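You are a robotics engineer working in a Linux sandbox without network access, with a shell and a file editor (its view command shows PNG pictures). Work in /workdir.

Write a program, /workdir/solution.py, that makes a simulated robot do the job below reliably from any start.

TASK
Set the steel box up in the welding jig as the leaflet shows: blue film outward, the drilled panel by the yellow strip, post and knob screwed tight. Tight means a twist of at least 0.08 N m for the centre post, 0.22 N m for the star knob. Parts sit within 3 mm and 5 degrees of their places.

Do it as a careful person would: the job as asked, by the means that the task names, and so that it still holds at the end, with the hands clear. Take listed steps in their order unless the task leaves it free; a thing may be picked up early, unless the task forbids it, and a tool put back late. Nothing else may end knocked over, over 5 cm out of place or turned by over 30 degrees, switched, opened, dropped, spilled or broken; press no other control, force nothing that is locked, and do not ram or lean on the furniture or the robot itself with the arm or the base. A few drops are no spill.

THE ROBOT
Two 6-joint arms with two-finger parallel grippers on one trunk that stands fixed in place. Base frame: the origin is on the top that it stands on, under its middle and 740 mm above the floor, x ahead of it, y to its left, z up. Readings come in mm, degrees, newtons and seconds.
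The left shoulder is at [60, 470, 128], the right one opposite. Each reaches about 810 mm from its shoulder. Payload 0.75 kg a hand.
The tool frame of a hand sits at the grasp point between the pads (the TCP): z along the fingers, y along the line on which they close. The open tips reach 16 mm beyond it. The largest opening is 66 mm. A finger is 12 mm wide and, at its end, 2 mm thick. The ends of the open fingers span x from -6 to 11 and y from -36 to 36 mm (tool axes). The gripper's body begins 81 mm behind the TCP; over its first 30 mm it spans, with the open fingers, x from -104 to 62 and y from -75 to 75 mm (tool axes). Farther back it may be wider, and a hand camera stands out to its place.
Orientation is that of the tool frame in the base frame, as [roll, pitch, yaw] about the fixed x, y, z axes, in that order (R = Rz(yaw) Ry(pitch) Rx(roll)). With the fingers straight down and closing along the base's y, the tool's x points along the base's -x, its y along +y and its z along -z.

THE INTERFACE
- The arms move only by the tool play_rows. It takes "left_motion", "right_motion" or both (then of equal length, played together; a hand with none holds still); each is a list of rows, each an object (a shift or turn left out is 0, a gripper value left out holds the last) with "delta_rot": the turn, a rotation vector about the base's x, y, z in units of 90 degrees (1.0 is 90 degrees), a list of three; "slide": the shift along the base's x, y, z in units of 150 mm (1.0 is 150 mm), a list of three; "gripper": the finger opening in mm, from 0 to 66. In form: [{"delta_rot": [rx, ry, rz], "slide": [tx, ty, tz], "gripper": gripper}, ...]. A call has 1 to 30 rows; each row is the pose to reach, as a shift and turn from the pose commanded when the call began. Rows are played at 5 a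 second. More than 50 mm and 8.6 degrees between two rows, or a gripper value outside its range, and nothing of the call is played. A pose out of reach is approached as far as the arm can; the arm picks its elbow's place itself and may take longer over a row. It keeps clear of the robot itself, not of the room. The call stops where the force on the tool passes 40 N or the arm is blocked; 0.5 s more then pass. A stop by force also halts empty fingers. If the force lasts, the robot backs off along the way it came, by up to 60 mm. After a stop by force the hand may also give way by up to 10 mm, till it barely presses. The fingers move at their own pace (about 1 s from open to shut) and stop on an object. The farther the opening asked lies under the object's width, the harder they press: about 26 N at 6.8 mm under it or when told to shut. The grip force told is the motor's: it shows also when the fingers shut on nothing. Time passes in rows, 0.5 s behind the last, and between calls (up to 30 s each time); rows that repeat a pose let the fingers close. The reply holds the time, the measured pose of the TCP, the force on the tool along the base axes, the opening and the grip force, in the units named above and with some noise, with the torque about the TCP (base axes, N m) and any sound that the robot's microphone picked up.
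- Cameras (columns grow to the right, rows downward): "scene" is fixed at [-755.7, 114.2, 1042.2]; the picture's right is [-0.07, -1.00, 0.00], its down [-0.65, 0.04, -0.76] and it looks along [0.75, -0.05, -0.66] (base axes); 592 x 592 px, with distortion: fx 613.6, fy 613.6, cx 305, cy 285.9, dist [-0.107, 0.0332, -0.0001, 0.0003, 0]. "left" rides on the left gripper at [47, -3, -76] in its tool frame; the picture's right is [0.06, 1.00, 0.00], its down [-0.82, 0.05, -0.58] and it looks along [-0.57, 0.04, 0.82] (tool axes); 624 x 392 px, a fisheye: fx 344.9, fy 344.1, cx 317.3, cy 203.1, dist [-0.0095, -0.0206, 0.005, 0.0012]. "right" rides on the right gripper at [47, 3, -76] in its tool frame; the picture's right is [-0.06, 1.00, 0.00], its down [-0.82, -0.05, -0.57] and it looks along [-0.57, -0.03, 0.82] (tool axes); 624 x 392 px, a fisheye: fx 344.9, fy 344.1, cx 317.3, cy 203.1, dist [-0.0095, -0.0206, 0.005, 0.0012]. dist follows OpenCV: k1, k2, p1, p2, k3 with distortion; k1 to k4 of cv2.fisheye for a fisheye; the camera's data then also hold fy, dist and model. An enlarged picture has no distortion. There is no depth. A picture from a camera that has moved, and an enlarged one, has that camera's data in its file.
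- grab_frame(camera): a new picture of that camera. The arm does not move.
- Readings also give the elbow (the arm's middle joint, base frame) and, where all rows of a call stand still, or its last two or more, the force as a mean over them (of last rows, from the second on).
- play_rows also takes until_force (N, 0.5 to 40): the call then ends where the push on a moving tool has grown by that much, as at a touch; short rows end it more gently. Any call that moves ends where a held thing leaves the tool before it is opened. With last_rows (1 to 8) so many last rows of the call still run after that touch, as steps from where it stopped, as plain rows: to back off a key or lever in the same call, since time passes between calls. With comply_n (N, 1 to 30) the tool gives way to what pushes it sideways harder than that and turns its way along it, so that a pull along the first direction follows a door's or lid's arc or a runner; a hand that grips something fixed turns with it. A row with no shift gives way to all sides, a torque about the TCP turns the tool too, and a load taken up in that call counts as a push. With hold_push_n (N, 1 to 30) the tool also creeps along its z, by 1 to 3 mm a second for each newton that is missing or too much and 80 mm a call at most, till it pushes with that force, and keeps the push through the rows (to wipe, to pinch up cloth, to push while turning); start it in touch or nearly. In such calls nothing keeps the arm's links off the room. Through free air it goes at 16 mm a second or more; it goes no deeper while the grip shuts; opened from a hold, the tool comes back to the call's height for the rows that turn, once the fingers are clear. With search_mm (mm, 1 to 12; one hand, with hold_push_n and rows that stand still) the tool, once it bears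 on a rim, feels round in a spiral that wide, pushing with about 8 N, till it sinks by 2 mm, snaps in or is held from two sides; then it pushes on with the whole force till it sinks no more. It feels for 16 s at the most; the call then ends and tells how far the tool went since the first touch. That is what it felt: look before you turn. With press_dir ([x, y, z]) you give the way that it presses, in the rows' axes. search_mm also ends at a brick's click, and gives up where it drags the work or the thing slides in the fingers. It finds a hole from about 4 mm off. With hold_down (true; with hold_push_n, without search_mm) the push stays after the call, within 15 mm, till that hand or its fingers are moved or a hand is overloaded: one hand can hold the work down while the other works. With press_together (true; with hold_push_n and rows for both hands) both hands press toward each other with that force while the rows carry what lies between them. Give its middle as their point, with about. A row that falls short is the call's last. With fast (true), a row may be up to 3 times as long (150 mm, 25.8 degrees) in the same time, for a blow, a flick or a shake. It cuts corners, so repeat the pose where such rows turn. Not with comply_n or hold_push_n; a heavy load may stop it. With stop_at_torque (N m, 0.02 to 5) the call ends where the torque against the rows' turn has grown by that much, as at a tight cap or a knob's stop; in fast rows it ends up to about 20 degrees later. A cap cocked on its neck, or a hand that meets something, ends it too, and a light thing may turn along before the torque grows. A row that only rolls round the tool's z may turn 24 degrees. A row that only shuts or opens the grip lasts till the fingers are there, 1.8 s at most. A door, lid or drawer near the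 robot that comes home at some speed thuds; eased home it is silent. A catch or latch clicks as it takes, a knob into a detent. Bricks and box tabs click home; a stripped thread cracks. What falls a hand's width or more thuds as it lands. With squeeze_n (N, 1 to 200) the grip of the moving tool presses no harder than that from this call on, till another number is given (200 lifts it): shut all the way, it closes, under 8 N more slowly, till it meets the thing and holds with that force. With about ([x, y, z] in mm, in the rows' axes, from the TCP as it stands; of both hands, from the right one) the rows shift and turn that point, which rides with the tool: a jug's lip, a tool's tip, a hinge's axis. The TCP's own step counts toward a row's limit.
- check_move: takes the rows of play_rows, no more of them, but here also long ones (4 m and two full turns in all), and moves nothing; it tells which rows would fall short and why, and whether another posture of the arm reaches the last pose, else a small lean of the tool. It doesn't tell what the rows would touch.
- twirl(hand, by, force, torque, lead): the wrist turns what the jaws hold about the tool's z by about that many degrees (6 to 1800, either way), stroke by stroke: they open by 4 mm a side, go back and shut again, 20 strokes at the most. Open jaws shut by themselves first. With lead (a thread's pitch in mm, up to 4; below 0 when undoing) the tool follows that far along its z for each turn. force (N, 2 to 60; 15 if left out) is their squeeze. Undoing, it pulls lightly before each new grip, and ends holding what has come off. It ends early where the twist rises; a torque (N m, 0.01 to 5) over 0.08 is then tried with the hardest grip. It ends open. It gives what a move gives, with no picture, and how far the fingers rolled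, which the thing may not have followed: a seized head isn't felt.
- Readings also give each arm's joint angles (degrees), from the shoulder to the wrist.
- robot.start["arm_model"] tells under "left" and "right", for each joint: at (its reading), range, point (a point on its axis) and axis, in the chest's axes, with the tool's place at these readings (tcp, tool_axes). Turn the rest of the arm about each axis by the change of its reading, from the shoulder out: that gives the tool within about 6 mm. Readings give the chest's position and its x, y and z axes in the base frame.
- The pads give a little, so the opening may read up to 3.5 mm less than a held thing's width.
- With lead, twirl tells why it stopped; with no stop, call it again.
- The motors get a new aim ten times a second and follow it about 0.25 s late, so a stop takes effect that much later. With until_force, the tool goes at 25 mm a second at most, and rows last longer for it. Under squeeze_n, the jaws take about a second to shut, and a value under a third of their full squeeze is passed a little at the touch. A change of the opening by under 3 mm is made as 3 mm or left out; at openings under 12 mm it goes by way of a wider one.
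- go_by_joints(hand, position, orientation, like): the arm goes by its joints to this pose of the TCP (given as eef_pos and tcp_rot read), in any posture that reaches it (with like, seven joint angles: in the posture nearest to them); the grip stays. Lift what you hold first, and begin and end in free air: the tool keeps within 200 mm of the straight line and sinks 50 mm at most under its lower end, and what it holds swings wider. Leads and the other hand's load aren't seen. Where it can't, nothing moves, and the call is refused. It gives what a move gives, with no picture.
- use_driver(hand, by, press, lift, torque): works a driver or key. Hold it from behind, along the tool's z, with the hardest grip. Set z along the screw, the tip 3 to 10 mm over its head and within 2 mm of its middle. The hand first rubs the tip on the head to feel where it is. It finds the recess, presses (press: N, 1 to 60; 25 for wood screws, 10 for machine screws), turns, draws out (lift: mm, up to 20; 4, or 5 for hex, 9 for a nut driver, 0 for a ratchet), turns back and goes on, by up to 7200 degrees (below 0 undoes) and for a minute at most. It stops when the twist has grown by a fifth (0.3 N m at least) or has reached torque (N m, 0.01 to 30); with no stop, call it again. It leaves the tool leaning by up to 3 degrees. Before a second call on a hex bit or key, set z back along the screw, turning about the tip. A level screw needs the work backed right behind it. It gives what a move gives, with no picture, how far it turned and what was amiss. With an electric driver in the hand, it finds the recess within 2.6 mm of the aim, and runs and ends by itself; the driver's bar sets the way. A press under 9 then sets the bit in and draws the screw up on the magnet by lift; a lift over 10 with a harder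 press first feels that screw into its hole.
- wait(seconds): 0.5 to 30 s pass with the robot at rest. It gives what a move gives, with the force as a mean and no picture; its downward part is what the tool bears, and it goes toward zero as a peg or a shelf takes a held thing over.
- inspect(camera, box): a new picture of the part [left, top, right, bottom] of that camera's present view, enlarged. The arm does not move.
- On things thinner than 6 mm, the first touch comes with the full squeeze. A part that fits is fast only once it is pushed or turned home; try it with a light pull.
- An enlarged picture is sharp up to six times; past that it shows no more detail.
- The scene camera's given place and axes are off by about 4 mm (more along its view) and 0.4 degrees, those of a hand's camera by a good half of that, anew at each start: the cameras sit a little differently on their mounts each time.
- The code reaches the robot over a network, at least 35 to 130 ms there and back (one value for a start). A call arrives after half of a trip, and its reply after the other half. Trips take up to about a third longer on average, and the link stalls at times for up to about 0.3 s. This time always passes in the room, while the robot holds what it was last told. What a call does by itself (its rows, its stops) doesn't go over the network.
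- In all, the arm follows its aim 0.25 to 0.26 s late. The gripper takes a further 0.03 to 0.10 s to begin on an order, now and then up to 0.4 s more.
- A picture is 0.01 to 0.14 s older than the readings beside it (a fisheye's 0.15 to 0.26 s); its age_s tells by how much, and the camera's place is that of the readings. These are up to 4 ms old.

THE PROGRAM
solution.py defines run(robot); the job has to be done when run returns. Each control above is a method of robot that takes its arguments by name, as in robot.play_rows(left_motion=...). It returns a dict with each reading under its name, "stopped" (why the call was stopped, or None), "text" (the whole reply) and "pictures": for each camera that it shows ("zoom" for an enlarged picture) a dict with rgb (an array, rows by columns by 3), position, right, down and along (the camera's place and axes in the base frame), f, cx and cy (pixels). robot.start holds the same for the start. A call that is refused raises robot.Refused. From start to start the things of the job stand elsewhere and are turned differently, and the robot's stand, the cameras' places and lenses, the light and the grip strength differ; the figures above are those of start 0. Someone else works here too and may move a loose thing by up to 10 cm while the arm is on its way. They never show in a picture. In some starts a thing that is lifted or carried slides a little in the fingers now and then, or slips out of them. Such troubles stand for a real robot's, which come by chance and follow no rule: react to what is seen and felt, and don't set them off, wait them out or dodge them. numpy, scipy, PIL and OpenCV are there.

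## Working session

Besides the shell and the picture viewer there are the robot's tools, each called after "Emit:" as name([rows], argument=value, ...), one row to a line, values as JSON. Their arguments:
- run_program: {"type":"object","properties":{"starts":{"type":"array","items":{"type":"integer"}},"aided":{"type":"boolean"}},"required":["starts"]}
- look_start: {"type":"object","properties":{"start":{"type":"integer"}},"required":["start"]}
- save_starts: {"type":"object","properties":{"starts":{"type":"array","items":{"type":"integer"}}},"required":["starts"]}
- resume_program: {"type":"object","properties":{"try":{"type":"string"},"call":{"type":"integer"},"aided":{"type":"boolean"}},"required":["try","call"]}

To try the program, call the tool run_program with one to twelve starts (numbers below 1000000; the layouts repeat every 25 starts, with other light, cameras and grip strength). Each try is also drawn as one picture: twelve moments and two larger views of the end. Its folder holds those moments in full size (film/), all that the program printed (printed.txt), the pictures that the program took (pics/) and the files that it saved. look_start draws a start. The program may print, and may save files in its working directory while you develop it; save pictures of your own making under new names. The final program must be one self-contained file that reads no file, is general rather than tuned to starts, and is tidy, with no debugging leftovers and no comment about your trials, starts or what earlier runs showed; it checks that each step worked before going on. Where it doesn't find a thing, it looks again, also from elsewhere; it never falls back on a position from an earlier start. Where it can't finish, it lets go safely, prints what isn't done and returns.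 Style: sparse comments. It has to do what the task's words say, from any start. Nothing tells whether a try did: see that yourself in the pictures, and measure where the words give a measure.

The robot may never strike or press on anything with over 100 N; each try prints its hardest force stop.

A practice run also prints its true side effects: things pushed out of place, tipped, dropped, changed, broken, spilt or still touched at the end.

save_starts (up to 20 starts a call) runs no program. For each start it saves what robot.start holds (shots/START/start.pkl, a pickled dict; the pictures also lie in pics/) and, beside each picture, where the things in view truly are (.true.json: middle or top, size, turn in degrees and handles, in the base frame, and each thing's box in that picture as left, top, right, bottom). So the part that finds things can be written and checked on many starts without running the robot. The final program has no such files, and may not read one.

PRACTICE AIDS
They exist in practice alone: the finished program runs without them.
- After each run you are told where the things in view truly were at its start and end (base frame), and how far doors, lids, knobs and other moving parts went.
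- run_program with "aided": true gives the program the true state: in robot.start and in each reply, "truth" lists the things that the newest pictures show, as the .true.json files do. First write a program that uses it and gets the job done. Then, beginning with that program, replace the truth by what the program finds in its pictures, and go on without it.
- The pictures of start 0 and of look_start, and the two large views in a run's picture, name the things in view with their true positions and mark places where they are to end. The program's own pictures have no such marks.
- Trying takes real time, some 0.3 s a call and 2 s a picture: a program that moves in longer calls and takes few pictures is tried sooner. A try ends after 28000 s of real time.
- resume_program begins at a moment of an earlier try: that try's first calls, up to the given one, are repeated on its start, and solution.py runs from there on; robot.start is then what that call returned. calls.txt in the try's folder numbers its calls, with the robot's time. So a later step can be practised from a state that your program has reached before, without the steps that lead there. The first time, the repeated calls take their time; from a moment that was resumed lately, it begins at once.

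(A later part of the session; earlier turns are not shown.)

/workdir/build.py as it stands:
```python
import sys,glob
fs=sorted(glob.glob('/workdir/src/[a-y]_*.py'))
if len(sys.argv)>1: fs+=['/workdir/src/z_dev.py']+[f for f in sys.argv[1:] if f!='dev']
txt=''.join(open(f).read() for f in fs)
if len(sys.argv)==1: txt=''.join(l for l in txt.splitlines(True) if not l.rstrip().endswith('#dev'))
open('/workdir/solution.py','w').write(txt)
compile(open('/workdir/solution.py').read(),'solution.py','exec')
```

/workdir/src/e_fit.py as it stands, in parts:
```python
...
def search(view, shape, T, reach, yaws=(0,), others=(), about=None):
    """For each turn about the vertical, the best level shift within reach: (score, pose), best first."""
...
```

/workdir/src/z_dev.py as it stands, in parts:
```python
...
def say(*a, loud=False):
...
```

```bash
cd /workdir; cut -c1-170 runs/072_start202/say.txt | head -90
```

```text
   HELD short side panel [261.0 192.0 167.0] y-47 t1
1014 v0 go 3
   HELD short side panel [416.0 451.0 148.0] y-54 t26
1022 v1 rack 0.00 0 [0.0 0.0 -0.0 -0.0 0.0 -0.0]
   HELD short side panel [416.0 451.0 74.0] y-54 t26
1027 v2 rack 0.72 39 [-1.0 0.2 0.7 0.0 0.0 0.1]
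1028 v2 at gate 18 0 0 [-0.1 -0.2 1.2 0.6 -0.5 -0.3]
1029 v2 creep 0.57 1.84 [-0.8 -0.0 -1.2 0.8 -0.9 -0.0]
1030 v2 creep 0.38 1.49 [-0.3 -0.1 -0.6 0.9 -1.2 0.5]
1031 v2 creep 1.55 3.37 [-0.2 0.4 -1.7 0.6 -0.3 0.2]
   HELD short side panel [416.0 450.0 55.0] y-54 t26
1031 v3 rack 0.63 85 [-2.0 0.0 0.4 -0.0 0.1 -0.3]
1031 v3 landed 0.70 [-0.7 -2.0 0.6 0.6 0.2 -0.1]
1036 v3 go 1
   TRUTH short side panel [405.0 465.0 45.0] y-52 t2
1040 v4 go 1
1044 v5 go 1
1049 v6 rack 0.87 645 [0.0 -0.5 -0.8 -0.1 -0.1 -0.0]
1049 v6 fallen short panel 0.93 736 [410.3 469.9 43.4] [-0.8 -0.6 0.0]
1049 v6 plan short panel(410,470,43.4 t2 y129) cost 0.9 width 2 opening 28 lean 1  [1.1 17.4 100.5 -3.0 65.6 -125.5]
1049 v6 go 1
1066 v7 rack 0.70 455 [-0.2 0.6 -0.1 -0.0 0.0 -0.1]
1066 v7 review short panel(410,470,43.4 t2 y129) 0.93 70 [0.6 0.4 0.3 -0.0 0.1 -0.1]
1070 v7 creep 0.83 0.31 [-1.3 -0.5 -1.4 -0.2 -1.2 -0.0]
1071 v7 creep 0.52 -0.12 [0.8 0.3 -0.1 -0.0 -0.3 -0.3]
1073 v7 at grip [-0.1 0.1 0.1 0.0 -0.0 -0.0]
1075 v7 gripped 1.40 [0.1 0.3 -0.0 0.1 -0.1 -0.3]
1078 v7 lifted [0.3 0.5 0.1 0.1 -0.2 -0.5] 1.40
1078 v7 go 1
   HELD short side panel [396.0 474.0 140.0] y-51 t0
1080 v8 rack 0.83 416 [-0.1 -0.1 -0.9 0.0 0.0 -0.0]
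   HELD short side panel [396.0 474.0 65.0] y-52 t0
1091 v9 rack 0.70 378 [-0.6 0.2 0.8 0.1 0.0 0.2]
1099 v9 at gate 18 0 0 [0.3 -0.8 0.3 0.0 -0.4 -0.3]
1100 v9 creep 1.82 1.99 [-1.2 0.2 -2.1 0.3 -0.8 -0.4]
1102 v9 creep 1.51 0.75 [-0.8 0.4 -0.8 0.4 -1.0 -0.4]
1103 v9 creep 0.77 2.69 [-0.4 -0.8 -0.1 0.1 -0.4 -0.3]
1104 v9 creep 1.04 2.30 [-0.9 0.3 -1.1 0.3 -0.7 -0.5]
   HELD short side panel [398.0 473.0 45.0] y-51 t1
1104 v10 rack 0.67 423 [0.6 -0.1 0.3 -0.1 -0.1 -0.1]
1104 v10 landed 0.10 [-0.8 0.0 -0.1 0.8 -0.2 0.6]
1108 v10 go 1
   TRUTH short side panel [397.0 472.0 45.0] y-51 t0
1113 v11 go 1
1117 v12 go 1
1122 v13 rack 0.90 732 [0.6 -1.0 -0.3 -0.2 -0.2 0.0]
1122 v13 fallen short panel 0.89 712 [402.6 477.5 43.5] [-0.8 -0.6 -0.0]
1122 v13 plan short panel(402,477,43.3 t0 y129) cost 1.0 width 2 opening 18 lean 0  [0.7 15.2 103.4 -1.8 62.9 53.5]
1122 v13 go 1
1130 v14 rack 0.79 532 [0.6 1.0 0.1 -0.1 0.3 -0.1]
1130 v14 review short panel(402,479,43.7 t0 y129) 0.92 67 [-0.7 -0.0 -0.0 0.0 -0.0 0.1]
1130 v14 review peg board(592,317,4.4 t0 y47) 1.00 123 [-0.6 -0.1 0.4 -0.1 -0.0 0.1]
1132 v14 creep 0.64 0.51 [-1.7 0.3 -0.5 -0.2 -1.4 0.1]
1134 v14 creep 0.49 0.34 [-0.2 -0.2 -0.3 -0.2 -0.3 0.1]
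1134 v14 at grip [-0.2 -0.2 -0.3 -0.2 -0.3 0.1]
1135 v14 gripped 1.40 [0.2 -0.5 -0.0 -0.3 -0.4 0.2]
1136 v14 lifted [0.6 0.0 0.4 -0.1 -0.1 -0.0] 1.40
1136 v14 go 3
   HELD short side panel [254.0 192.0 150.0] y-45 t0
1141 v15 anchor 0.86 1121 [0.4 0.3 -0.1 -0.1 -0.1 -0.2]
   HELD short side panel [254.0 192.0 150.0] y-45 t0
1141 v16 afar 0.79 2225 [1.2 -0.2 -2.6 0.4 0.2 0.2]
1141 v16 in hand short panel 0.88 192 [1.0 -0.0 -1.3 0.8 0.2 0.1]
   HELD short side panel [261.0 197.0 82.0] y-45 t1
1154 v17 anchor 0.80 833 [0.3 -0.3 -0.3 0.0 -0.0 -0.2]
   HELD short side panel [261.0 197.0 82.0] y-45 t1
1154 v18 afar 0.80 2078 [1.7 0.4 -2.5 0.4 -0.1 0.1]
1154 v18 in hand short panel 0.91 143 [-0.1 0.2 0.3 -0.1 -0.1 -0.2]
1156 v18 at gate 23 0 0 [0.2 0.2 -0.4 -0.2 0.1 -0.2]
1157 v18 creep 0.84 1.67 [-1.0 1.8 -1.1 -0.7 -0.2 -0.1]
1158 v18 creep 0.33 1.91 [-0.3 0.5 0.3 -0.2 0.2 -0.1]
1160 v18 creep 0.95 2.76 [-0.3 0.3 -1.5 -0.9 -0.2 -0.0]
   HELD short side panel [261.0 196.0 56.0] y-45 t1
1160 v19 anchor 0.73 617 [0.1 0.1 -0.3 0.1 -0.0 -0.0]
   HELD short side panel [261.0 196.0 56.0] y-45 t1
1160 v20 afar 0.76 1920 [1.7 -0.2 -2.1 0.3 -0.1 -0.1]
1160 v20 in hand short panel 0.89 81 [-0.0 -0.0 0.3 -0.6 -0.2 0.0]
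1160 v20 landed 0.50 [-0.0 -0.4 0.3 -1.1 -0.6 -0.2]
   TRUTH short side panel [261.0 197.0 56.0] y-45 t0
1165 v21 anchor 0.77 970 [0.4 0.3 0.0 -0.0 -0.1 -0.2]
1165 v22 afar 0.76 1922 [1.4 -0.3 -2.4 0.4 -0.0 0.1]
1165 v22 check short panel 2 0.83 207 [0.0 0.0 -0.6 0.4 -0.1 0.1] loose 0.83 207 [-0.3 0.2 -0.7 0.6 -0.3 0.1]
1165 v22 MOUNTED short panel
1165 v22 plan cover(162,-162,13.6 t1 y132) cost 4.8 width 24 opening 40 lean 30  [-73.8 64.0 36.4 -28.2 63.6 60.3]
1165 v22 go 1
1170 v23 review cover(162,-162,13.6 t1 y132) 0.88 304 [-1.1 -1.6 0.1 -0.1 0.4 -0.1]
1173 v23 creep 1.64 0.60 [-0.4 0.8 -1.8 1.2 -1.3 -0.3]
1175 v23 creep 0.46 1.65 [1.1 0.7 -1.1 1.4 -0.2 -0.2]
1176 v23 at grip [0.2 -0.2 -0.3 1.1 0.1 -0.2]
1177 v23 gripped 23.10 [-0.4 -0.1 -0.0 1.0 0.3 -0.4]
```

```bash
cd /workdir; cp -r src backups/21
python3 build.py dev
```

```text
(no output)
```

Emit:
run_program(starts=[208,209,210,211,212,213,214,215,216,217], aided=true)

```text
start 208: the program ran to its end; ended at 1132 s after 777 calls; force stops 0; side effects: none; picture: runs/073_start208/film.png
truly, at the start (base frame, mm): slotted block middle [200.0, 377.0, 14.0], turned -157.0 degrees; drilled side panel middle [419.0, 539.0, 45.0], turned -46.0 degrees; slotted block middle [81.0, 80.0, 14.0], turned -74.0 degrees; short side panel middle [385.0, 507.0, 45.0], turned -46.0 degrees; slotted block middle [196.0, 28.0, 14.0], turned 174.0 degrees; long side panel middle [452.0, 571.0, 45.0], turned -46.0 degrees; slotted block middle [87.0, 219.0, 14.0], turned 34.0 degrees; short side panel middle [352.0, 475.0, 45.0], turned -46.0 degrees; purge ring middle [454.0, 156.0, 7.0], turned 145.0 degrees; top cover middle [123.0, -99.0, 15.0], turned -41.0 degrees; thrust washer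 middle [611.0, 647.0, 5.0], turned 130.0 degrees; centre post middle [624.0, 472.0, 70.0], turned -158.0 degrees; star knob middle [474.0, 370.0, 16.0], turned 124.0 degrees; panel rack middle [402.0, 523.0, 14.0], turned -136.0 degrees; peg board middle [555.0, 444.0, 12.0], turned -158.0 degrees
truly, at the end (base frame, mm): slotted block middle [359.0, 207.0, 30.0], turned 46.0 degrees; drilled side panel middle [279.0, 287.0, 56.0], turned -136.0 degrees; slotted block middle [377.0, 313.0, 30.0], turned 135.0 degrees; short side panel middle [369.0, 305.0, 56.0], turned 135.0 degrees; slotted block middle [271.0, 295.0, 30.0], turned -136.0 degrees; slotted block middle [253.0, 189.0, 30.0], turned -44.0 degrees; short side panel middle [262.0, 197.0, 56.0], turned -44.0 degrees; top cover middle [315.0, 252.0, 98.0], turned 45.0 degrees; thrust washer middle [315.0, 251.0, 118.0], turned 130.0 degrees; centre post middle [315.0, 251.0, 75.0], turned 71.0 degrees; star knob middle [315.0, 251.0, 135.0], turned 10.0 degrees; leaflet middle [592.0, 66.0, 133.0], turned -134.0 degrees; panel rack middle [401.0, 523.0, 14.0], turned -136.0 degrees; peg board middle [554.0, 444.0, 12.0], turned -158.0 degrees
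The centre post is tight, at 0.17 N m.
The star knob is tight, at 0.37 N m.
1128 v107 DONE
real 888 s, sim 1132 s, cpu 110 s, peak 333 MB

start 209: the program ran to its end; ended at 1404 s after 1008 calls; force stops 0; side effects: none; picture: runs/073_start209/film.png
truly, at the start (base frame, mm): slotted block middle [109.0, -6.0, 14.0], turned -64.0 degrees; drilled side panel middle [485.0, 537.0, 45.0], turned -54.0 degrees; slotted block middle [131.0, 147.0, 14.0], turned -120.0 degrees; short side panel middle [448.0, 510.0, 45.0], turned -54.0 degrees; slotted block middle [127.0, 302.0, 14.0], turned -102.0 degrees; long side panel middle [522.0, 564.0, 45.0], turned -54.0 degrees; slotted block middle [344.0, 15.0, 14.0], turned -156.0 degrees; short side panel middle [411.0, 483.0, 45.0], turned -54.0 degrees; purge ring middle [502.0, 204.0, 7.0], turned 30.0 degrees; top cover middle [169.0, -145.0, 15.0], turned -110.0 degrees; thrust washer middle [738.0, 320.0, 5.0], turned -77.0 degrees; centre post middle [717.0, 458.0, 70.0], turned -138.0 degrees; star knob middle [532.0, 289.0, 12.0], turned -135.0 degrees; panel rack middle [467.0, 524.0, 14.0], turned -144.0 degrees; peg board middle [661.0, 408.0, 12.0], turned -138.0 degrees
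truly, at the end (base frame, mm): drilled side panel middle [279.0, 287.0, 56.0], turned -135.0 degrees; slotted block middle [271.0, 295.0, 30.0], turned -134.0 degrees; short side panel middle [368.0, 305.0, 56.0], turned 136.0 degrees; slotted block middle [253.0, 189.0, 30.0], turned -45.0 degrees; long side panel middle [351.0, 214.0, 56.0], turned 45.0 degrees; slotted block middle [359.0, 207.0, 30.0], turned 45.0 degrees; short side panel middle [260.0, 197.0, 56.0], turned -45.0 degrees; top cover middle [315.0, 251.0, 98.0], turned -135.0 degrees; thrust washer middle [314.0, 251.0, 118.0], turned -138.0 degrees; centre post middle [315.0, 251.0, 75.0], turned 76.0 degrees; star knob middle [315.0, 251.0, 135.0], turned 55.0 degrees; leaflet middle [572.0, 41.0, 133.0], turned -135.0 degrees; panel rack middle [466.0, 523.0, 14.0], turned -144.0 degrees
Another try is needed: the centre post does not go home.
Another try is needed: the centre post does not go in.
Another try is needed: the centre post does not go in.
The centre post is tight, at 0.17 N m.
The star knob is tight, at 0.37 N m.
1400 v127 DONE
real 1066 s, sim 1404 s, cpu 144 s, peak 332 MB

start 210: the program ran to its end; ended at 1044 s after 696 calls; force stops 0; side effects: none; picture: runs/073_start210/film.png
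truly, at the start (base frame, mm): slotted block middle [90.0, 65.0, 14.0], turned 49.0 degrees; drilled side panel middle [439.0, 519.0, 45.0], turned -48.0 degrees; slotted block middle [201.0, 1.0, 14.0], turned 142.0 degrees; short side panel middle [404.0, 488.0, 45.0], turned -48.0 degrees; slotted block middle [272.0, 41.0, 14.0], turned -33.0 degrees; long side panel middle [473.0, 549.0, 45.0], turned -48.0 degrees; slotted block middle [69.0, 210.0, 14.0], turned 13.0 degrees; short side panel middle [370.0, 458.0, 45.0], turned -48.0 degrees; purge ring middle [706.0, 315.0, 7.0], turned 18.0 degrees; top cover middle [144.0, -175.0, 15.0], turned 5.0 degrees; thrust washer middle [521.0, 610.0, 5.0], turned 76.0 degrees; centre post middle [626.0, 411.0, 70.0], turned -151.0 degrees; star knob middle [472.0, 338.0, 24.0], turned -165.0 degrees; panel rack middle [421.0, 504.0, 14.0], turned -138.0 degrees; peg board middle [560.0, 374.0, 12.0], turned -151.0 degrees
truly, at the end (base frame, mm): slotted block middle [359.0, 207.0, 30.0], turned 46.0 degrees; drilled side panel middle [279.0, 287.0, 56.0], turned -135.0 degrees; slotted block middle [377.0, 313.0, 30.0], turned 135.0 degrees; short side panel middle [369.0, 305.0, 56.0], turned 135.0 degrees; slotted block middle [271.0, 295.0, 30.0], turned -134.0 degrees; slotted block middle [253.0, 189.0, 30.0], turned -44.0 degrees; short side panel middle [261.0, 197.0, 56.0], turned -43.0 degrees; top cover middle [314.0, 251.0, 98.0], turned 45.0 degrees; thrust washer middle [314.0, 252.0, 118.0], turned 60.0 degrees; star knob middle [315.0, 251.0, 135.0], turned 7.0 degrees; leaflet middle [503.0, 24.0, 133.0], turned -131.0 degrees; panel rack middle [421.0, 503.0, 14.0], turned -138.0 degrees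; peg board middle [560.0, 374.0, 12.0], turned -151.0 degrees
The centre post is tight, at 0.23 N m.
The star knob is tight, at 0.35 N m.
1040 v104 DONE
real 794 s, sim 1044 s, cpu 96 s, peak 330 MB

start 211: the program ran to its end; ended at 1101 s after 589 calls; force stops 0; side effects: none; picture: runs/073_start211/film.png
truly, at the start (base frame, mm): slotted block middle [404.0, 124.0, 14.0], turned 86.0 degrees; drilled side panel middle [526.0, 539.0, 45.0], turned -38.0 degrees; slotted block middle [80.0, 206.0, 14.0], turned -29.0 degrees; short side panel middle [498.0, 503.0, 45.0], turned -38.0 degrees; slotted block middle [159.0, 70.0, 14.0], turned -97.0 degrees; long side panel middle [555.0, 575.0, 45.0], turned -38.0 degrees; slotted block middle [289.0, -1.0, 14.0], turned -117.0 degrees; short side panel middle [469.0, 467.0, 45.0], turned -38.0 degrees; purge ring middle [755.0, 519.0, 7.0], turned 163.0 degrees; top cover middle [201.0, -185.0, 15.0], turned 136.0 degrees; thrust washer middle [761.0, 294.0, 5.0], turned 109.0 degrees; centre post middle [678.0, 468.0, 70.0], turned -133.0 degrees; star knob middle [482.0, 302.0, 12.0], turned 90.0 degrees; leaflet middle [540.0, 9.0, 133.0], turned -137.0 degrees; panel rack middle [512.0, 521.0, 14.0], turned -128.0 degrees; peg board middle [627.0, 413.0, 12.0], turned -133.0 degrees
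truly, at the end (base frame, mm): slotted block middle [359.0, 207.0, 30.0], turned 46.0 degrees; drilled side panel middle [279.0, 287.0, 56.0], turned -135.0 degrees; slotted block middle [377.0, 313.0, 30.0], turned 135.0 degrees; short side panel middle [369.0, 305.0, 56.0], turned 135.0 degrees; slotted block middle [271.0, 295.0, 30.0], turned -135.0 degrees; short side panel middle [261.0, 197.0, 56.0], turned -45.0 degrees; purge ring middle [314.0, 250.0, 23.0], turned 58.0 degrees; top cover middle [315.0, 250.0, 98.0], turned -135.0 degrees; thrust washer middle [332.0, 522.0, 15.0], turned 100.0 degrees; centre post middle [315.0, 251.0, 74.0], turned -116.0 degrees; star knob middle [482.0, 302.0, 12.0], turned 90.0 degrees; panel rack middle [512.0, 521.0, 14.0], turned -128.0 degrees; peg board middle [627.0, 413.0, 12.0], turned -133.0 degrees
The centre post is tight, at 0.17 N m.
Another try is needed: the washer was missed.
Another try is needed: the washer has slid in the fingers.
Another try is needed: the washer cannot be set down as it is held.
Another try is needed: the washer cannot be set down as it is held.
Another try is needed: the washer cannot be set down as it is held.
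Another try is needed: the washer cannot be set down as it is held.
Another try is needed: the washer cannot be set down as it is held.
Another try is needed: the washer cannot be set down as it is held.
Another try is needed: the washer cannot be set down as it is held.
Another try is needed: the washer cannot be set down as it is held.
Another try is needed: the washer cannot be set down as it is held.
Another try is needed: the washer cannot be set down as it is held.
Stopped because the washer cannot be brought to its place. Not done: set the washer in place, set the star knob in place, tighten the star knob.
real 1095 s, sim 1101 s, cpu 379 s, peak 333 MB

start 212: the program ran to its end; ended at 1287 s after 835 calls; force stops 0; side effects: none; picture: runs/073_start212/film.png
truly, at the start (base frame, mm): slotted block middle [137.0, 131.0, 14.0], turned -161.0 degrees; drilled side panel middle [438.0, 542.0, 45.0], turned -41.0 degrees; slotted block middle [284.0, 20.0, 14.0], turned -66.0 degrees; short side panel middle [407.0, 507.0, 45.0], turned -41.0 degrees; slotted block middle [88.0, 291.0, 14.0], turned -76.0 degrees; long side panel middle [468.0, 577.0, 45.0], turned -41.0 degrees; slotted block middle [361.0, 73.0, 14.0], turned -148.0 degrees; short side panel middle [377.0, 473.0, 45.0], turned -41.0 degrees; purge ring middle [467.0, 316.0, 7.0], turned 141.0 degrees; top cover middle [225.0, -180.0, 15.0], turned 113.0 degrees; thrust washer middle [421.0, 398.0, 5.0], turned -126.0 degrees; centre post middle [684.0, 458.0, 70.0], turned -163.0 degrees; star knob middle [515.0, 428.0, 24.0], turned 0.0 degrees; panel rack middle [423.0, 525.0, 14.0], turned -131.0 degrees; peg board middle [612.0, 436.0, 12.0], turned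 -163.0 degrees
truly, at the end (base frame, mm): slotted block middle [271.0, 295.0, 30.0], turned -135.0 degrees; drilled side panel middle [279.0, 288.0, 56.0], turned -135.0 degrees; slotted block middle [253.0, 190.0, 30.0], turned -44.0 degrees; short side panel middle [261.0, 198.0, 56.0], turned -45.0 degrees; slotted block middle [376.0, 312.0, 30.0], turned 135.0 degrees; slotted block middle [359.0, 207.0, 30.0], turned 46.0 degrees; short side panel middle [368.0, 304.0, 56.0], turned 135.0 degrees; purge ring middle [315.0, 251.0, 23.0], turned 126.0 degrees; top cover middle [315.0, 250.0, 98.0], turned 45.0 degrees; thrust washer middle [315.0, 251.0, 118.0], turned -127.0 degrees; centre post middle [315.0, 251.0, 75.0], turned -103.0 degrees; star knob middle [315.0, 251.0, 135.0], turned 51.0 degrees; leaflet middle [506.0, -6.0, 133.0], turned -129.0 degrees; panel rack middle [422.0, 524.0, 14.0], turned -131.0 degrees; peg board middle [612.0, 436.0, 12.0], turned -163.0 degrees
The centre post is tight, at 0.23 N m.
Another try is needed: the short panel does not come free.
The short panel has slipped out of the fingers.
Another try is needed: the cover does not come free.
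The cover has slipped out of the fingers.
The star knob is tight, at 0.37 N m.
1283 v112 DONE
real 976 s, sim 1286 s, cpu 127 s, peak 332 MB

start 213: the program ran to its end; ended at 1585 s after 1015 calls; force stops 0; side effects: none; picture: runs/073_start213/film.png
truly, at the start (base frame, mm): slotted block middle [170.0, 363.0, 14.0], turned 162.0 degrees; drilled side panel middle [437.0, 459.0, 45.0], turned -61.0 degrees; slotted block middle [227.0, -29.0, 14.0], turned -148.0 degrees; short side panel middle [397.0, 436.0, 45.0], turned -61.0 degrees; slotted block middle [402.0, 96.0, 14.0], turned 139.0 degrees; long side panel middle [478.0, 481.0, 45.0], turned -61.0 degrees; slotted block middle [105.0, 16.0, 14.0], turned -142.0 degrees; short side panel middle [357.0, 414.0, 45.0], turned -61.0 degrees; purge ring middle [675.0, 505.0, 7.0], turned -162.0 degrees; top cover middle [164.0, -167.0, 15.0], turned -73.0 degrees; thrust washer middle [518.0, 213.0, 5.0], turned -8.0 degrees; centre post middle [623.0, 441.0, 70.0], turned -117.0 degrees; star knob middle [643.0, 270.0, 12.0], turned 120.0 degrees; panel rack middle [417.0, 447.0, 14.0], turned -151.0 degrees; peg board middle [589.0, 374.0, 12.0], turned -117.0 degrees
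truly, at the end (base frame, mm): slotted block middle [324.0, 172.0, 30.0], turned 46.0 degrees; drilled side panel middle [243.0, 252.0, 56.0], turned -135.0 degrees; slotted block middle [235.0, 260.0, 30.0], turned -135.0 degrees; short side panel middle [334.0, 269.0, 56.0], turned 135.0 degrees; slotted block middle [218.0, 154.0, 30.0], turned -45.0 degrees; slotted block middle [341.0, 278.0, 30.0], turned 135.0 degrees; short side panel middle [225.0, 162.0, 56.0], turned 135.0 degrees; top cover middle [280.0, 215.0, 98.0], turned -136.0 degrees; thrust washer middle [280.0, 216.0, 118.0], turned -145.0 degrees; centre post middle [279.0, 216.0, 75.0], turned 108.0 degrees; star knob middle [279.0, 216.0, 135.0], turned -129.0 degrees; panel rack middle [416.0, 447.0, 14.0], turned -151.0 degrees; leaflet middle [492.0, -34.0, 133.0], turned -135.0 degrees; peg board middle [588.0, 374.0, 12.0], turned -117.0 degrees
The centre post is tight, at 0.19 N m.
Another try is needed: the arm was stopped on its way.
The long panel has slipped out of the fingers.
Another try is needed: the arm was stopped on its way.
The short panel has slipped out of the fingers.
Another try is needed: the arm was stopped on its way.
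The short panel has slipped out of the fingers.
695 v82 TROUBLE not in place short panel
Another try is needed: the cover does not go home.
Another try is needed: the cover does not go home.
Another try is needed: the star knob does not go home.
The star knob is tight, at 0.39 N m.
1581 v164 DONE
real 1256 s, sim 1585 s, cpu 223 s, peak 334 MB

start 214: the program ran to its end; ended at 1378 s after 917 calls; force stops 0; side effects: none; picture: runs/073_start214/film.png
truly, at the start (base frame, mm): slotted block middle [92.0, 177.0, 14.0], turned 32.0 degrees; drilled side panel middle [556.0, 481.0, 45.0], turned -48.0 degrees; slotted block middle [224.0, 49.0, 14.0], turned -84.0 degrees; short side panel middle [522.0, 451.0, 45.0], turned -48.0 degrees; slotted block middle [382.0, 70.0, 14.0], turned 18.0 degrees; long side panel middle [590.0, 512.0, 45.0], turned -48.0 degrees; slotted block middle [104.0, 86.0, 14.0], turned 16.0 degrees; short side panel middle [488.0, 420.0, 45.0], turned -48.0 degrees; purge ring middle [518.0, 297.0, 7.0], turned 7.0 degrees; top cover middle [238.0, -186.0, 15.0], turned -31.0 degrees; thrust washer middle [391.0, 501.0, 5.0], turned -149.0 degrees; centre post middle [721.0, 456.0, 70.0], turned -107.0 degrees; star knob middle [756.0, 289.0, 12.0], turned 72.0 degrees; panel rack middle [539.0, 466.0, 14.0], turned -138.0 degrees
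truly, at the end (base frame, mm): slotted block middle [253.0, 190.0, 30.0], turned -45.0 degrees; drilled side panel middle [279.0, 288.0, 56.0], turned -135.0 degrees; slotted block middle [271.0, 296.0, 30.0], turned -135.0 degrees; short side panel middle [369.0, 305.0, 56.0], turned 135.0 degrees; slotted block middle [359.0, 207.0, 30.0], turned 46.0 degrees; slotted block middle [377.0, 313.0, 30.0], turned 135.0 degrees; short side panel middle [261.0, 198.0, 56.0], turned -45.0 degrees; purge ring middle [315.0, 251.0, 23.0], turned -113.0 degrees; top cover middle [315.0, 251.0, 98.0], turned 45.0 degrees; thrust washer middle [315.0, 250.0, 118.0], turned 134.0 degrees; centre post middle [315.0, 251.0, 75.0], turned 61.0 degrees; star knob middle [315.0, 251.0, 135.0], turned 110.0 degrees; leaflet middle [564.0, 25.0, 133.0], turned -134.0 degrees; panel rack middle [539.0, 466.0, 14.0], turned -138.0 degrees
The centre post is tight, at 0.15 N m.
Another try is needed: the drilled panel does not come free.
The drilled panel has slipped out of the fingers.
The star knob is tight, at 0.37 N m.
1374 v112 DONE
real 1020 s, sim 1378 s, cpu 127 s, peak 332 MB

start 215: the program ran to its end; ended at 1142 s after 797 calls; force stops 0; side effects: none; picture: runs/073_start215/film.png
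truly, at the start (base frame, mm): slotted block middle [47.0, 140.0, 14.0], turned 110.0 degrees; drilled side panel middle [503.0, 448.0, 45.0], turned -30.0 degrees; slotted block middle [80.0, 251.0, 14.0], turned 75.0 degrees; short side panel middle [480.0, 409.0, 45.0], turned -30.0 degrees; slotted block middle [413.0, 125.0, 14.0], turned -41.0 degrees; long side panel middle [526.0, 488.0, 45.0], turned -30.0 degrees; slotted block middle [325.0, 14.0, 14.0], turned -179.0 degrees; short side panel middle [457.0, 369.0, 45.0], turned -30.0 degrees; purge ring middle [743.0, 483.0, 7.0], turned 102.0 degrees; top cover middle [218.0, -127.0, 15.0], turned -88.0 degrees; thrust washer middle [529.0, 285.0, 5.0], turned 143.0 degrees; centre post middle [735.0, 419.0, 70.0], turned -151.0 degrees; star knob middle [558.0, 230.0, 12.0], turned -78.0 degrees; panel rack middle [492.0, 428.0, 14.0], turned -120.0 degrees; peg board middle [670.0, 383.0, 12.0], turned -151.0 degrees
truly, at the end (base frame, mm): slotted block middle [359.0, 206.0, 30.0], turned 45.0 degrees; drilled side panel middle [279.0, 287.0, 56.0], turned -134.0 degrees; slotted block middle [377.0, 313.0, 30.0], turned 135.0 degrees; short side panel middle [261.0, 198.0, 56.0], turned -45.0 degrees; slotted block middle [270.0, 295.0, 30.0], turned -134.0 degrees; slotted block middle [253.0, 190.0, 30.0], turned -45.0 degrees; short side panel middle [369.0, 305.0, 56.0], turned 135.0 degrees; top cover middle [314.0, 252.0, 98.0], turned -135.0 degrees; thrust washer middle [314.0, 252.0, 118.0], turned -97.0 degrees; centre post middle [315.0, 251.0, 75.0], turned -91.0 degrees; star knob middle [315.0, 251.0, 135.0], turned 138.0 degrees; panel rack middle [492.0, 428.0, 14.0], turned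 -120.0 degrees; leaflet middle [552.0, 7.0, 133.0], turned -135.0 degrees
The centre post is tight, at 0.22 N m.
Another try is needed: the arm was stopped on its way.
The purge ring has slipped out of the fingers.
Another try is needed: the drilled panel does not go home.
The star knob is tight, at 0.35 N m.
1138 v117 DONE
real 840 s, sim 1142 s, cpu 109 s, peak 331 MB

start 216: the program ran to its end; ended at 1235 s after 860 calls; force stops 0; side effects: none; picture: runs/073_start216/film.png
truly, at the start (base frame, mm): slotted block middle [36.0, 238.0, 14.0], turned -102.0 degrees; drilled side panel middle [475.0, 572.0, 45.0], turned -37.0 degrees; slotted block middle [396.0, 188.0, 14.0], turned 123.0 degrees; short side panel middle [447.0, 535.0, 45.0], turned -37.0 degrees; slotted block middle [241.0, 81.0, 14.0], turned 0.0 degrees; long side panel middle [502.0, 608.0, 45.0], turned -37.0 degrees; slotted block middle [113.0, 161.0, 14.0], turned 100.0 degrees; short side panel middle [420.0, 498.0, 45.0], turned -37.0 degrees; purge ring middle [513.0, 271.0, 13.0], turned 127.0 degrees; top cover middle [166.0, -172.0, 15.0], turned -67.0 degrees; thrust washer middle [727.0, 433.0, 5.0], turned -26.0 degrees; centre post middle [602.0, 445.0, 70.0], turned -126.0 degrees; star knob middle [459.0, 313.0, 15.0], turned 23.0 degrees; leaflet middle [495.0, 44.0, 133.0], turned -137.0 degrees; peg board middle [558.0, 384.0, 12.0], turned -126.0 degrees; panel rack middle [461.0, 553.0, 14.0], turned -127.0 degrees
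truly, at the end (base frame, mm): slotted block middle [341.0, 348.0, 30.0], turned 135.0 degrees; drilled side panel middle [243.0, 323.0, 56.0], turned -135.0 degrees; slotted block middle [235.0, 330.0, 30.0], turned -134.0 degrees; short side panel middle [226.0, 233.0, 56.0], turned -45.0 degrees; slotted block middle [218.0, 225.0, 30.0], turned -45.0 degrees; slotted block middle [323.0, 242.0, 30.0], turned 45.0 degrees; short side panel middle [334.0, 340.0, 56.0], turned 135.0 degrees; purge ring middle [279.0, 287.0, 23.0], turned 128.0 degrees; top cover middle [279.0, 287.0, 98.0], turned -135.0 degrees; thrust washer middle [278.0, 286.0, 118.0], turned -164.0 degrees; centre post middle [279.0, 286.0, 75.0], turned 84.0 degrees; star knob middle [279.0, 286.0, 135.0], turned 5.0 degrees; leaflet middle [495.0, 44.0, 133.0], turned -137.0 degrees; peg board middle [558.0, 384.0, 12.0], turned -127.0 degrees; panel rack middle [460.0, 553.0, 14.0], turned -127.0 degrees
The centre post is tight, at 0.14 N m.
Another try is needed: the short panel does not come free.
The short panel has slipped out of the fingers.
The star knob is tight, at 0.36 N m.
1232 v109 DONE
real 961 s, sim 1235 s, cpu 126 s, peak 323 MB

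start 217: the program ran to its end; ended at 1224 s after 803 calls; force stops 0; side effects: none; picture: runs/073_start217/film.png
truly, at the start (base frame, mm): slotted block middle [95.0, 178.0, 14.0], turned -44.0 degrees; drilled side panel middle [477.0, 472.0, 45.0], turned -31.0 degrees; slotted block middle [251.0, 18.0, 14.0], turned -115.0 degrees; short side panel middle [453.0, 433.0, 45.0], turned -31.0 degrees; slotted block middle [202.0, 78.0, 14.0], turned -41.0 degrees; long side panel middle [500.0, 512.0, 45.0], turned -31.0 degrees; slotted block middle [115.0, 14.0, 14.0], turned -58.0 degrees; short side panel middle [429.0, 393.0, 45.0], turned -31.0 degrees; purge ring middle [663.0, 273.0, 7.0], turned -152.0 degrees; top cover middle [278.0, -169.0, 15.0], turned -25.0 degrees; thrust washer middle [780.0, 228.0, 5.0], turned 59.0 degrees; centre post middle [656.0, 430.0, 70.0], turned -127.0 degrees; star knob middle [516.0, 248.0, 12.0], turned 86.0 degrees; leaflet middle [517.0, 50.0, 133.0], turned -135.0 degrees; panel rack middle [465.0, 453.0, 14.0], turned -121.0 degrees; peg board middle [611.0, 370.0, 12.0], turned -127.0 degrees
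truly, at the end (base frame, mm): slotted block middle [253.0, 189.0, 30.0], turned -45.0 degrees; drilled side panel middle [279.0, 288.0, 56.0], turned -134.0 degrees; slotted block middle [270.0, 295.0, 30.0], turned -134.0 degrees; short side panel middle [261.0, 198.0, 56.0], turned -45.0 degrees; slotted block middle [359.0, 207.0, 30.0], turned 45.0 degrees; long side panel middle [350.0, 215.0, 56.0], turned 45.0 degrees; slotted block middle [377.0, 313.0, 30.0], turned 135.0 degrees; short side panel middle [369.0, 305.0, 56.0], turned 135.0 degrees; top cover middle [315.0, 253.0, 98.0], turned -135.0 degrees; thrust washer middle [314.0, 252.0, 118.0], turned 0.0 degrees; centre post middle [315.0, 251.0, 75.0], turned 98.0 degrees; star knob middle [315.0, 251.0, 135.0], turned 6.0 degrees; leaflet middle [517.0, 50.0, 133.0], turned -135.0 degrees; panel rack middle [464.0, 452.0, 14.0], turned -120.0 degrees; peg board middle [611.0, 370.0, 12.0], turned -127.0 degrees
The centre post is tight, at 0.23 N m.
Another try is needed: the short panel does not go home.
Another try is needed: the arm was stopped.
The washer has slipped out of the fingers.
The star knob is tight, at 0.33 N m.
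1220 v118 DONE
real 1030 s, sim 1224 s, cpu 175 s, peak 334 MB
```

```bash
cd /workdir; python3 - <<'E'
L=open('/workdir/runs/073_start211/say.txt').read().splitlines()
i=[k for k,l in enumerate(L) if 'MOUNTED cover' in l][0]
j=[k for k,l in enumerate(L) if 'cannot be set down' in l][0]
for l in L[i:j+5]: print(l[:200])
print(); 
for l in L[-8:]: print(l[:200])
E
grep -n "short\|TROUBLE" runs/073_start213/say.txt | grep -v creep | cut -c1-150 | tail -50
```

```text
737 v94 MOUNTED cover
737 v94 plan washer(779,299,4.4 t0 y0) cost 7.5 width 30 opening 46 lean 52  [-13.1 69.7 38.0 -6.5 25.6 3.7]
737 v94 go 1
744 v95 review washer(779,299,4.4 t0 y0) 0.96 150 [2.6 3.5 -0.6 0.1 -0.3 -0.0]
749 v95 creep 0.39 5.21 [1.2 0.6 0.7 0.2 0.8 -0.1]
750 v95 creep 1.35 8.29 [0.9 -0.1 -1.0 0.1 1.1 -0.2]
756 v95 at grip [1.0 0.3 -0.6 0.1 0.0 0.1]
757 v95 gripped 0.00 [0.0 -0.4 -1.9 0.2 0.4 -0.2]
759 v95 TROUBLE the washer was missed
759 v95 recover 46.40 False
762 v95 plan washer(781,302,3.8 t0 y-15) cost 7.7 width 30 opening 46 lean 52  [-17.0 71.8 33.9 30.2 31.7 -41.6]
762 v95 go 2
   TRUTH thrust washer [779.0 290.0 5.0] y99 t0
765 v96 review washer(781,302,3.8 t0 y-15) 0.29 46 [4.3 -2.6 -0.1 -0.2 0.2 15.0]
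765 v96 found washer(801,300,5.0 t0 y-0)
765 v96 plan washer(801,300,5.0 t0 y-0) cost 9.0 width 30 opening 46 lean 52  [-12.5 77.4 22.6 -5.8 33.1 3.2]
765 v96 go 2
770 v97 review washer(801,300,5.0 t0 y-0) 0.97 152 [-2.5 -2.5 -1.6 0.0 -0.2 -0.0]
777 v97 creep 0.82 9.55 [1.5 0.1 0.3 0.6 1.0 0.6]
778 v97 creep 1.38 9.23 [2.9 0.1 1.2 0.7 1.0 0.7]
778 v98 between 0.95 140 [-2.6 -1.0 5.1 -0.0 -0.4 0.0]
782 v98 at grip [-0.1 -0.4 0.9 0.1 0.3 0.2]
783 v98 gripped 28.80 [0.0 -0.4 0.7 0.2 0.3 0.1]
785 v98 lifted [-1.4 0.5 -3.8 0.2 0.4 -0.1] 28.80
785 v98 go 2
   HELD thrust washer [312.0 249.0 157.0] y23 t1
790 v99 anchor 0.83 208 [-0.1 -0.9 0.2 -0.1 -0.2 0.2]
790 v99 in hand washer 0.81 102 [0.0 -0.3 0.3 -0.2 0.0 0.3]
   HELD thrust washer [314.0 249.0 141.0] y23 t1
793 v100 anchor 0.86 267 [0.4 -0.2 -0.5 0.0 -0.2 0.4]
793 v100 in hand washer 0.83 104 [0.0 0.1 0.3 0.1 0.0 -0.1]
795 v100 at gate 20 0 0 [0.1 0.1 0.9 -0.4 -0.4 0.3]
796 v100 creep 3.96 7.54 [0.4 1.0 -4.0 -0.1 -0.4 1.2]
   HELD thrust washer [315.0 250.0 141.0] y21 t14
799 v101 anchor 0.86 264 [0.3 -0.4 -0.5 -0.1 -0.3 0.5]
799 v101 in hand washer 0.82 51 [-2.1 -0.1 -1.0 -1.4 9.2 1.8]
803 v101 at gate 20 0 0 [-0.2 0.2 -0.8 -0.4 0.3 -0.2]
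804 v101 creep 4.61 9.17 [-0.4 1.0 -4.9 0.4 -0.8 0.2]
   HELD thrust washer [315.0 248.0 140.0] y17 t19
808 v102 anchor 0.79 250 [0.3 0.3 0.1 0.1 -0.2 -0.0]
808 v102 in hand washer 0.86 111 [-4.6 -0.2 5.6 -0.2 18.9 -1.8]
808 v102 TROUBLE the washer has slid in the fingers
810 v102 recover 28.40 True
   HELD thrust washer [314.0 248.0 158.0] y17 t19
811 v103 in hand washer 0.86 119 [0.0 -0.2 0.0 -0.0 0.2 0.1]
811 v103 TROUBLE the washer cannot be set down as it is held
840 v103 recover 28.40 True
   HELD thrust washer [315.0 248.0 161.0] y17 t19
841 v104 in hand washer 0.87 121 [-0.1 0.1 -0.0 0.0 0.1 -0.1]
841 v104 TROUBLE the washer cannot be set down as it is held

1040 v111 recover 28.20 True
   HELD thrust washer [321.0 251.0 179.0] y16 t20
1041 v112 in hand washer 0.88 122 [0.0 0.1 0.0 0.0 -0.1 -0.1]
1041 v112 TROUBLE the washer cannot be set down as it is held
1064 v112 recover 28.20 True
   HELD thrust washer [321.0 251.0 182.0] y16 t20
1065 v113 in hand washer 0.90 124 [0.1 0.1 0.0 0.0 0.1 -0.0]
1065 v113 go 1
345:660 v75 plan short panel(359,415,44.4 t0 y119) cost 1.1 width 2 opening 18 lean 0  [-10.8 8.5 111.6 -0.9 60.3 51.9]
348:669 v76 review short panel(359,415,45.0 t0 y119) 0.84 128 [0.1 0.1 0.0 3.3 -0.0 -0.0]
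356:681 v76 TROUBLE the arm was stopped on its way
359:   TRUTH short side panel [233.0 166.0 45.0] y27 t90
362:686 v78 check short panel 2 0.14 21 [0.0 0.2 0.0 -0.0 -0.0 -0.1] loose 0.15 24 [-0.4 1.0 -1.2 -0.1 0.7 1.0]
366:689 v80 check short panel 2 0.07 22 [0.1 0.3 0.1 -0.1 -0.0 -0.1] loose 0.15 48 [1.4 1.0 -1.5 0.2 1.2 0.7]
370:695 v82 check short panel 2 0.08 14 [0.0 -0.1 -0.0 -0.0 -0.0 0.1] loose 0.12 19 [-0.1 -0.5 -5.0 0.4 0.1 3.1]
371:695 v82 TROUBLE not in place short panel
376:708 v85 fallen short panel 0.85 110 [420.4 456.6 21.9] [-0.0 0.1 1.0]
381:743 v88 fallen short panel 0.61 180 [399.5 441.9 50.0] [-1.0 -0.3 0.0]
392:789 v97 fallen short panel 0.73 168 [406.2 457.0 54.2] [-0.7 -0.4 -0.5]
403:838 v106 fallen short panel 1.00 778 [236.6 167.9 44.9] [0.0 -0.0 1.0]
404:838 v106 plan short panel(237,168,44.9 t91 y27) cost 11.9 width 2 opening 28 lean 55  [-53.5 56.1 60.4 -27.9 113.2 61.6]
407:868 v107 review short panel(237,168,44.9 t91 y27) 0.94 74 [0.3 -0.0 0.3 -0.2 -0.6 0.7]
414:   HELD short side panel [356.0 413.0 138.0] y119 t177
416:   HELD short side panel [357.0 411.0 65.0] y118 t177
423:   HELD short side panel [358.0 411.0 46.0] y119 t179
427:   TRUTH short side panel [358.0 411.0 45.0] y119 t180
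431:917 v113 fallen short panel 0.86 704 [360.2 412.6 45.4] [-0.9 -0.5 -0.0]
432:917 v113 plan short panel(360,413,44.4 t0 y119) cost 1.1 width 2 opening 18 lean 0  [-11.2 8.7 111.3 -0.9 60.4 51.6]
435:926 v114 review short panel(360,413,44.8 t0 y119) 1.00 75 [0.1 0.0 -0.0 -0.0 -0.0 0.2]
442:   HELD short side panel [221.0 157.0 149.0] y134 t180
444:   HELD short side panel [221.0 157.0 149.0] y134 t180
446:939 v116 in hand short panel 0.87 181 [-0.0 -0.3 -0.0 0.7 -0.1 0.2]
447:   HELD short side panel [226.0 162.0 83.0] y135 t179
449:   HELD short side panel [226.0 162.0 83.0] y135 t179
451:951 v118 in hand short panel 0.89 126 [-0.1 -0.0 0.1 -0.1 0.0 0.1]
457:   HELD short side panel [226.0 161.0 57.0] y135 t179
459:   HELD short side panel [226.0 161.0 57.0] y135 t179
461:957 v120 in hand short panel 0.82 72 [-0.0 0.2 0.1 -0.0 -0.1 -0.2]
463:   TRUTH short side panel [226.0 162.0 56.0] y135 t180
466:964 v122 check short panel 2 0.95 145 [0.0 -0.2 -0.5 0.0 -0.1 0.3] loose 0.95 144 [0.0 -0.2 -0.5 -0.1 -0.1 0.3]
467:964 v122 MOUNTED short panel
468:964 v122 plan short panel(398,438,44.8 t0 y119) cost 1.0 width 2 opening 18 lean 0  [-4.9 14.3 104.3 -0.8 61.9 -122.3]
471:970 v123 review short panel(397,438,44.6 t0 y119) 0.90 66 [0.2 -0.0 0.0 0.0 0.0 0.1]
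478:   HELD short side panel [338.0 273.0 149.0] y135 t0
480:   HELD short side panel [338.0 273.0 149.0] y135 t0
482:987 v125 in hand short panel 0.86 246 [0.2 -0.2 -0.4 0.5 0.2 0.2]
483:   HELD short side panel [333.0 269.0 82.0] y135 t1
485:   HELD short side panel [333.0 269.0 82.0] y135 t1
487:999 v127 in hand short panel 0.90 243 [-0.1 0.1 0.2 -0.2 0.1 -0.0]
492:   HELD short side panel [334.0 269.0 56.0] y135 t1
494:   HELD short side panel [334.0 269.0 56.0] y135 t1
496:1004 v129 in hand short panel 0.87 171 [-0.1 -0.2 -0.0 -0.1 -0.1 0.2]
498:   TRUTH short side panel [334.0 269.0 56.0] y135 t0
501:1012 v131 check short panel 2 0.94 277 [0.1 -0.1 -0.2 -0.1 0.1 0.2] loose 0.94 277 [0.2 -0.2 -0.2 -0.2 0.2 0.2]
502:1012 v131 MOUNTED short panel
530:1049 v136 TROUBLE the cover does not go home
562:1076 v141 TROUBLE the cover does not go home
664:1245 v158 TROUBLE the star knob does not go home
```

```bash
cd /workdir; cat > t105.py <<'E'
import re,glob,sys,collections,numpy as np
S=collections.defaultdict(list)
for d in sorted(glob.glob('runs/0[4-9]*_start*/say.txt')):
    if int(d[5:8])<46: continue
    cur=None
    for l in open(d):
        m=re.search(r' plan ([a-z ]+)\(.* lean (\d+)',l)
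        if m: cur=dict(name=m[1],lean=int(m[2]),gates=0,tr=0,run=d[5:-8]); continue
        if cur is None: continue
        if 'at gate' in l: cur['gates']+=1
        if 'TROUBLE' in l and ('go in' in l or 'home' in l or 'slid' in l): cur['tr']+=1
        if 'MOUNTED' in l and cur['gates']:
            S[cur['name'],min(cur['lean']//10,5)].append((cur['gates'],cur['tr'])); cur=None
for k in sorted(S):
    a=np.array(S[k]); print(k,len(a),'gates mean %.2f max %d'%(a[:,0].mean(),a[:,0].max()),'with trouble',(a[:,1]>0).sum())
E
python3 t105.py; sed -n 1,75p src/d_things.py
```

```text
('centre post', 0) 53 gates mean 1.04 max 2 with trouble 0
('centre post', 1) 24 gates mean 1.00 max 1 with trouble 0
('centre post', 2) 25 gates mean 1.56 max 7 with trouble 2
('centre post', 3) 9 gates mean 1.22 max 2 with trouble 0
('cover', 0) 10 gates mean 2.40 max 4 with trouble 2
('cover', 1) 18 gates mean 2.11 max 4 with trouble 1
('cover', 2) 37 gates mean 2.43 max 11 with trouble 3
('cover', 3) 34 gates mean 2.38 max 6 with trouble 4
('cover', 4) 8 gates mean 2.75 max 4 with trouble 0
('drilled panel', 0) 110 gates mean 1.05 max 3 with trouble 3
('long panel', 0) 110 gates mean 1.03 max 2 with trouble 0
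('purge ring', 1) 2 gates mean 2.00 max 2 with trouble 0
('purge ring', 2) 2 gates mean 2.00 max 2 with trouble 0
('purge ring', 3) 96 gates mean 2.00 max 2 with trouble 0
('purge ring', 4) 11 gates mean 2.00 max 2 with trouble 0
('short panel', 0) 217 gates mean 1.14 max 4 with trouble 23
('slotted block', 0) 95 gates mean 1.05 max 2 with trouble 1
('slotted block', 1) 25 gates mean 1.16 max 2 with trouble 0
('slotted block', 2) 90 gates mean 1.03 max 3 with trouble 0
('slotted block', 3) 214 gates mean 1.06 max 5 with trouble 0
('slotted block', 4) 7 gates mean 1.00 max 1 with trouble 0
('slotted block', 5) 11 gates mean 1.18 max 2 with trouble 0
('star knob', 0) 103 gates mean 1.02 max 2 with trouble 2
('star knob', 5) 1 gates mean 1.00 max 1 with trouble 0
('washer', 0) 46 gates mean 1.54 max 6 with trouble 0
('washer', 1) 13 gates mean 1.85 max 6 with trouble 0
('washer', 2) 9 gates mean 1.56 max 6 with trouble 0
('washer', 3) 28 gates mean 1.25 max 4 with trouble 1
('washer', 4) 3 gates mean 2.00 max 4 with trouble 0
('washer', 5) 4 gates mean 3.75 max 6 with trouble 0


ANY_WAY = range(0, 360, 15)
FAINT = 0.42
UPRIGHT, ON_SIDE, ON_END, OVERTURNED = np.eye(3), rot(X * 90), rot(Y * 90), rot(X * 180)


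class Thing:
    """Rests are the ways it can lie, the handiest first, each with the turn after which it looks the same."""

    def __init__(self, name, shape, colour=None, rests=((UPRIGHT, 180),), T=None):
        self.name, self.shape, self.colour, self.rests, self.T = name, shape, colour, rests, T
        self.base, self.last, self.not_at = None, None, []
        self.reversible = self.relaid = self.fallen = False
        self.skin = shape.skin(6.0)
        self.middle = (self.skin.min(0) + self.skin.max(0)) / 2
        self.radius = float(np.linalg.norm(self.skin - self.middle, axis=1).max())

    @property
    def centre(self):
        return apply(self.T, self.middle)

    def askew(self, T):
        """By how much its axis leans more than in the nearest rest."""
        return min((angle(T[:3, 2], Z) - angle(R[:, 2], Z) for R, _ in self.rests), key=abs)

    def lowest(self, T):
        return float(apply(T, self.skin)[:, 2].min())

    def lying(self, R, place, level=0.0):
        """The pose with these axes in which the thing touches a level, with its middle over a place."""
        return pose((*(place[:2] - (R @ self.middle)[:2]), level - (self.skin @ R[2]).min()), R)


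Grip = collections.namedtuple("Grip", "G coming width play cost")


class Handle:
    """Two faces to pinch, with the tips so deep past their middle; the less sure the hold, the higher its cost.
    Fingers that come askew, or at a slant to the faces, turn the part as they shut."""

    def __init__(self, middle, across, width, depth, cost=0.0, flips=(1,), skew=0 * Z, slant=0):
        self.middle, self.across, self.depth, self.flips = vec(*middle), across, depth, flips
        self.width, self.cost, self.skew, self.slant = width, cost, skew, slant

    def grips(self, step):
        """Holds from all directions square to the closing line; G is the tool's pose in the part's frame."""
        turns = Rotation.from_rotvec(np.outer(np.arange(0, 360, step), self.across), degrees=True).as_matrix()
        ahead = X if self.across[2] else Z
        for flip in self.flips:
            for R in turns @ np.stack([np.cross(flip * self.across, ahead), flip * self.across, ahead], 1):
                G, skew = pose(self.middle - R @ (PAD, 0, TIPS - self.depth), R), self.skew + R @ X * self.slant
                yield Grip(G, turned(G, rot(skew), self.middle), self.width, 2.5 + norm(skew) / 2, self.cost)


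class Part(Thing):
    """A thing to be mounted; in its place it shows at least so large a share of its outline."""

    def __init__(self, name, shape, colour, mass, handles, rests, period=360, shows=0.6):
        super().__init__(name, shape, colour, rests)
        self.mass, self.handles, self.period, self.shows = mass, handles, period, shows

    def spins(self, step=15):
        """The turns about its axis that leave it the same."""
        return np.array([pose(R=rz(a)) for a in range(0, 360, max(step, self.period))])

    @property
    def rest(self):
        """The number of the rest that is most like its pose."""
        return int(np.argmin([min(angle((self.T @ S)[2, :3], R[2]) for S in self.spins()) for R, _ in self.rests]))

    def grips(self, manner):
        return [grip for handle in self.handles if handle.cost < manner.worst for grip in handle.grips(manner.step)]
```

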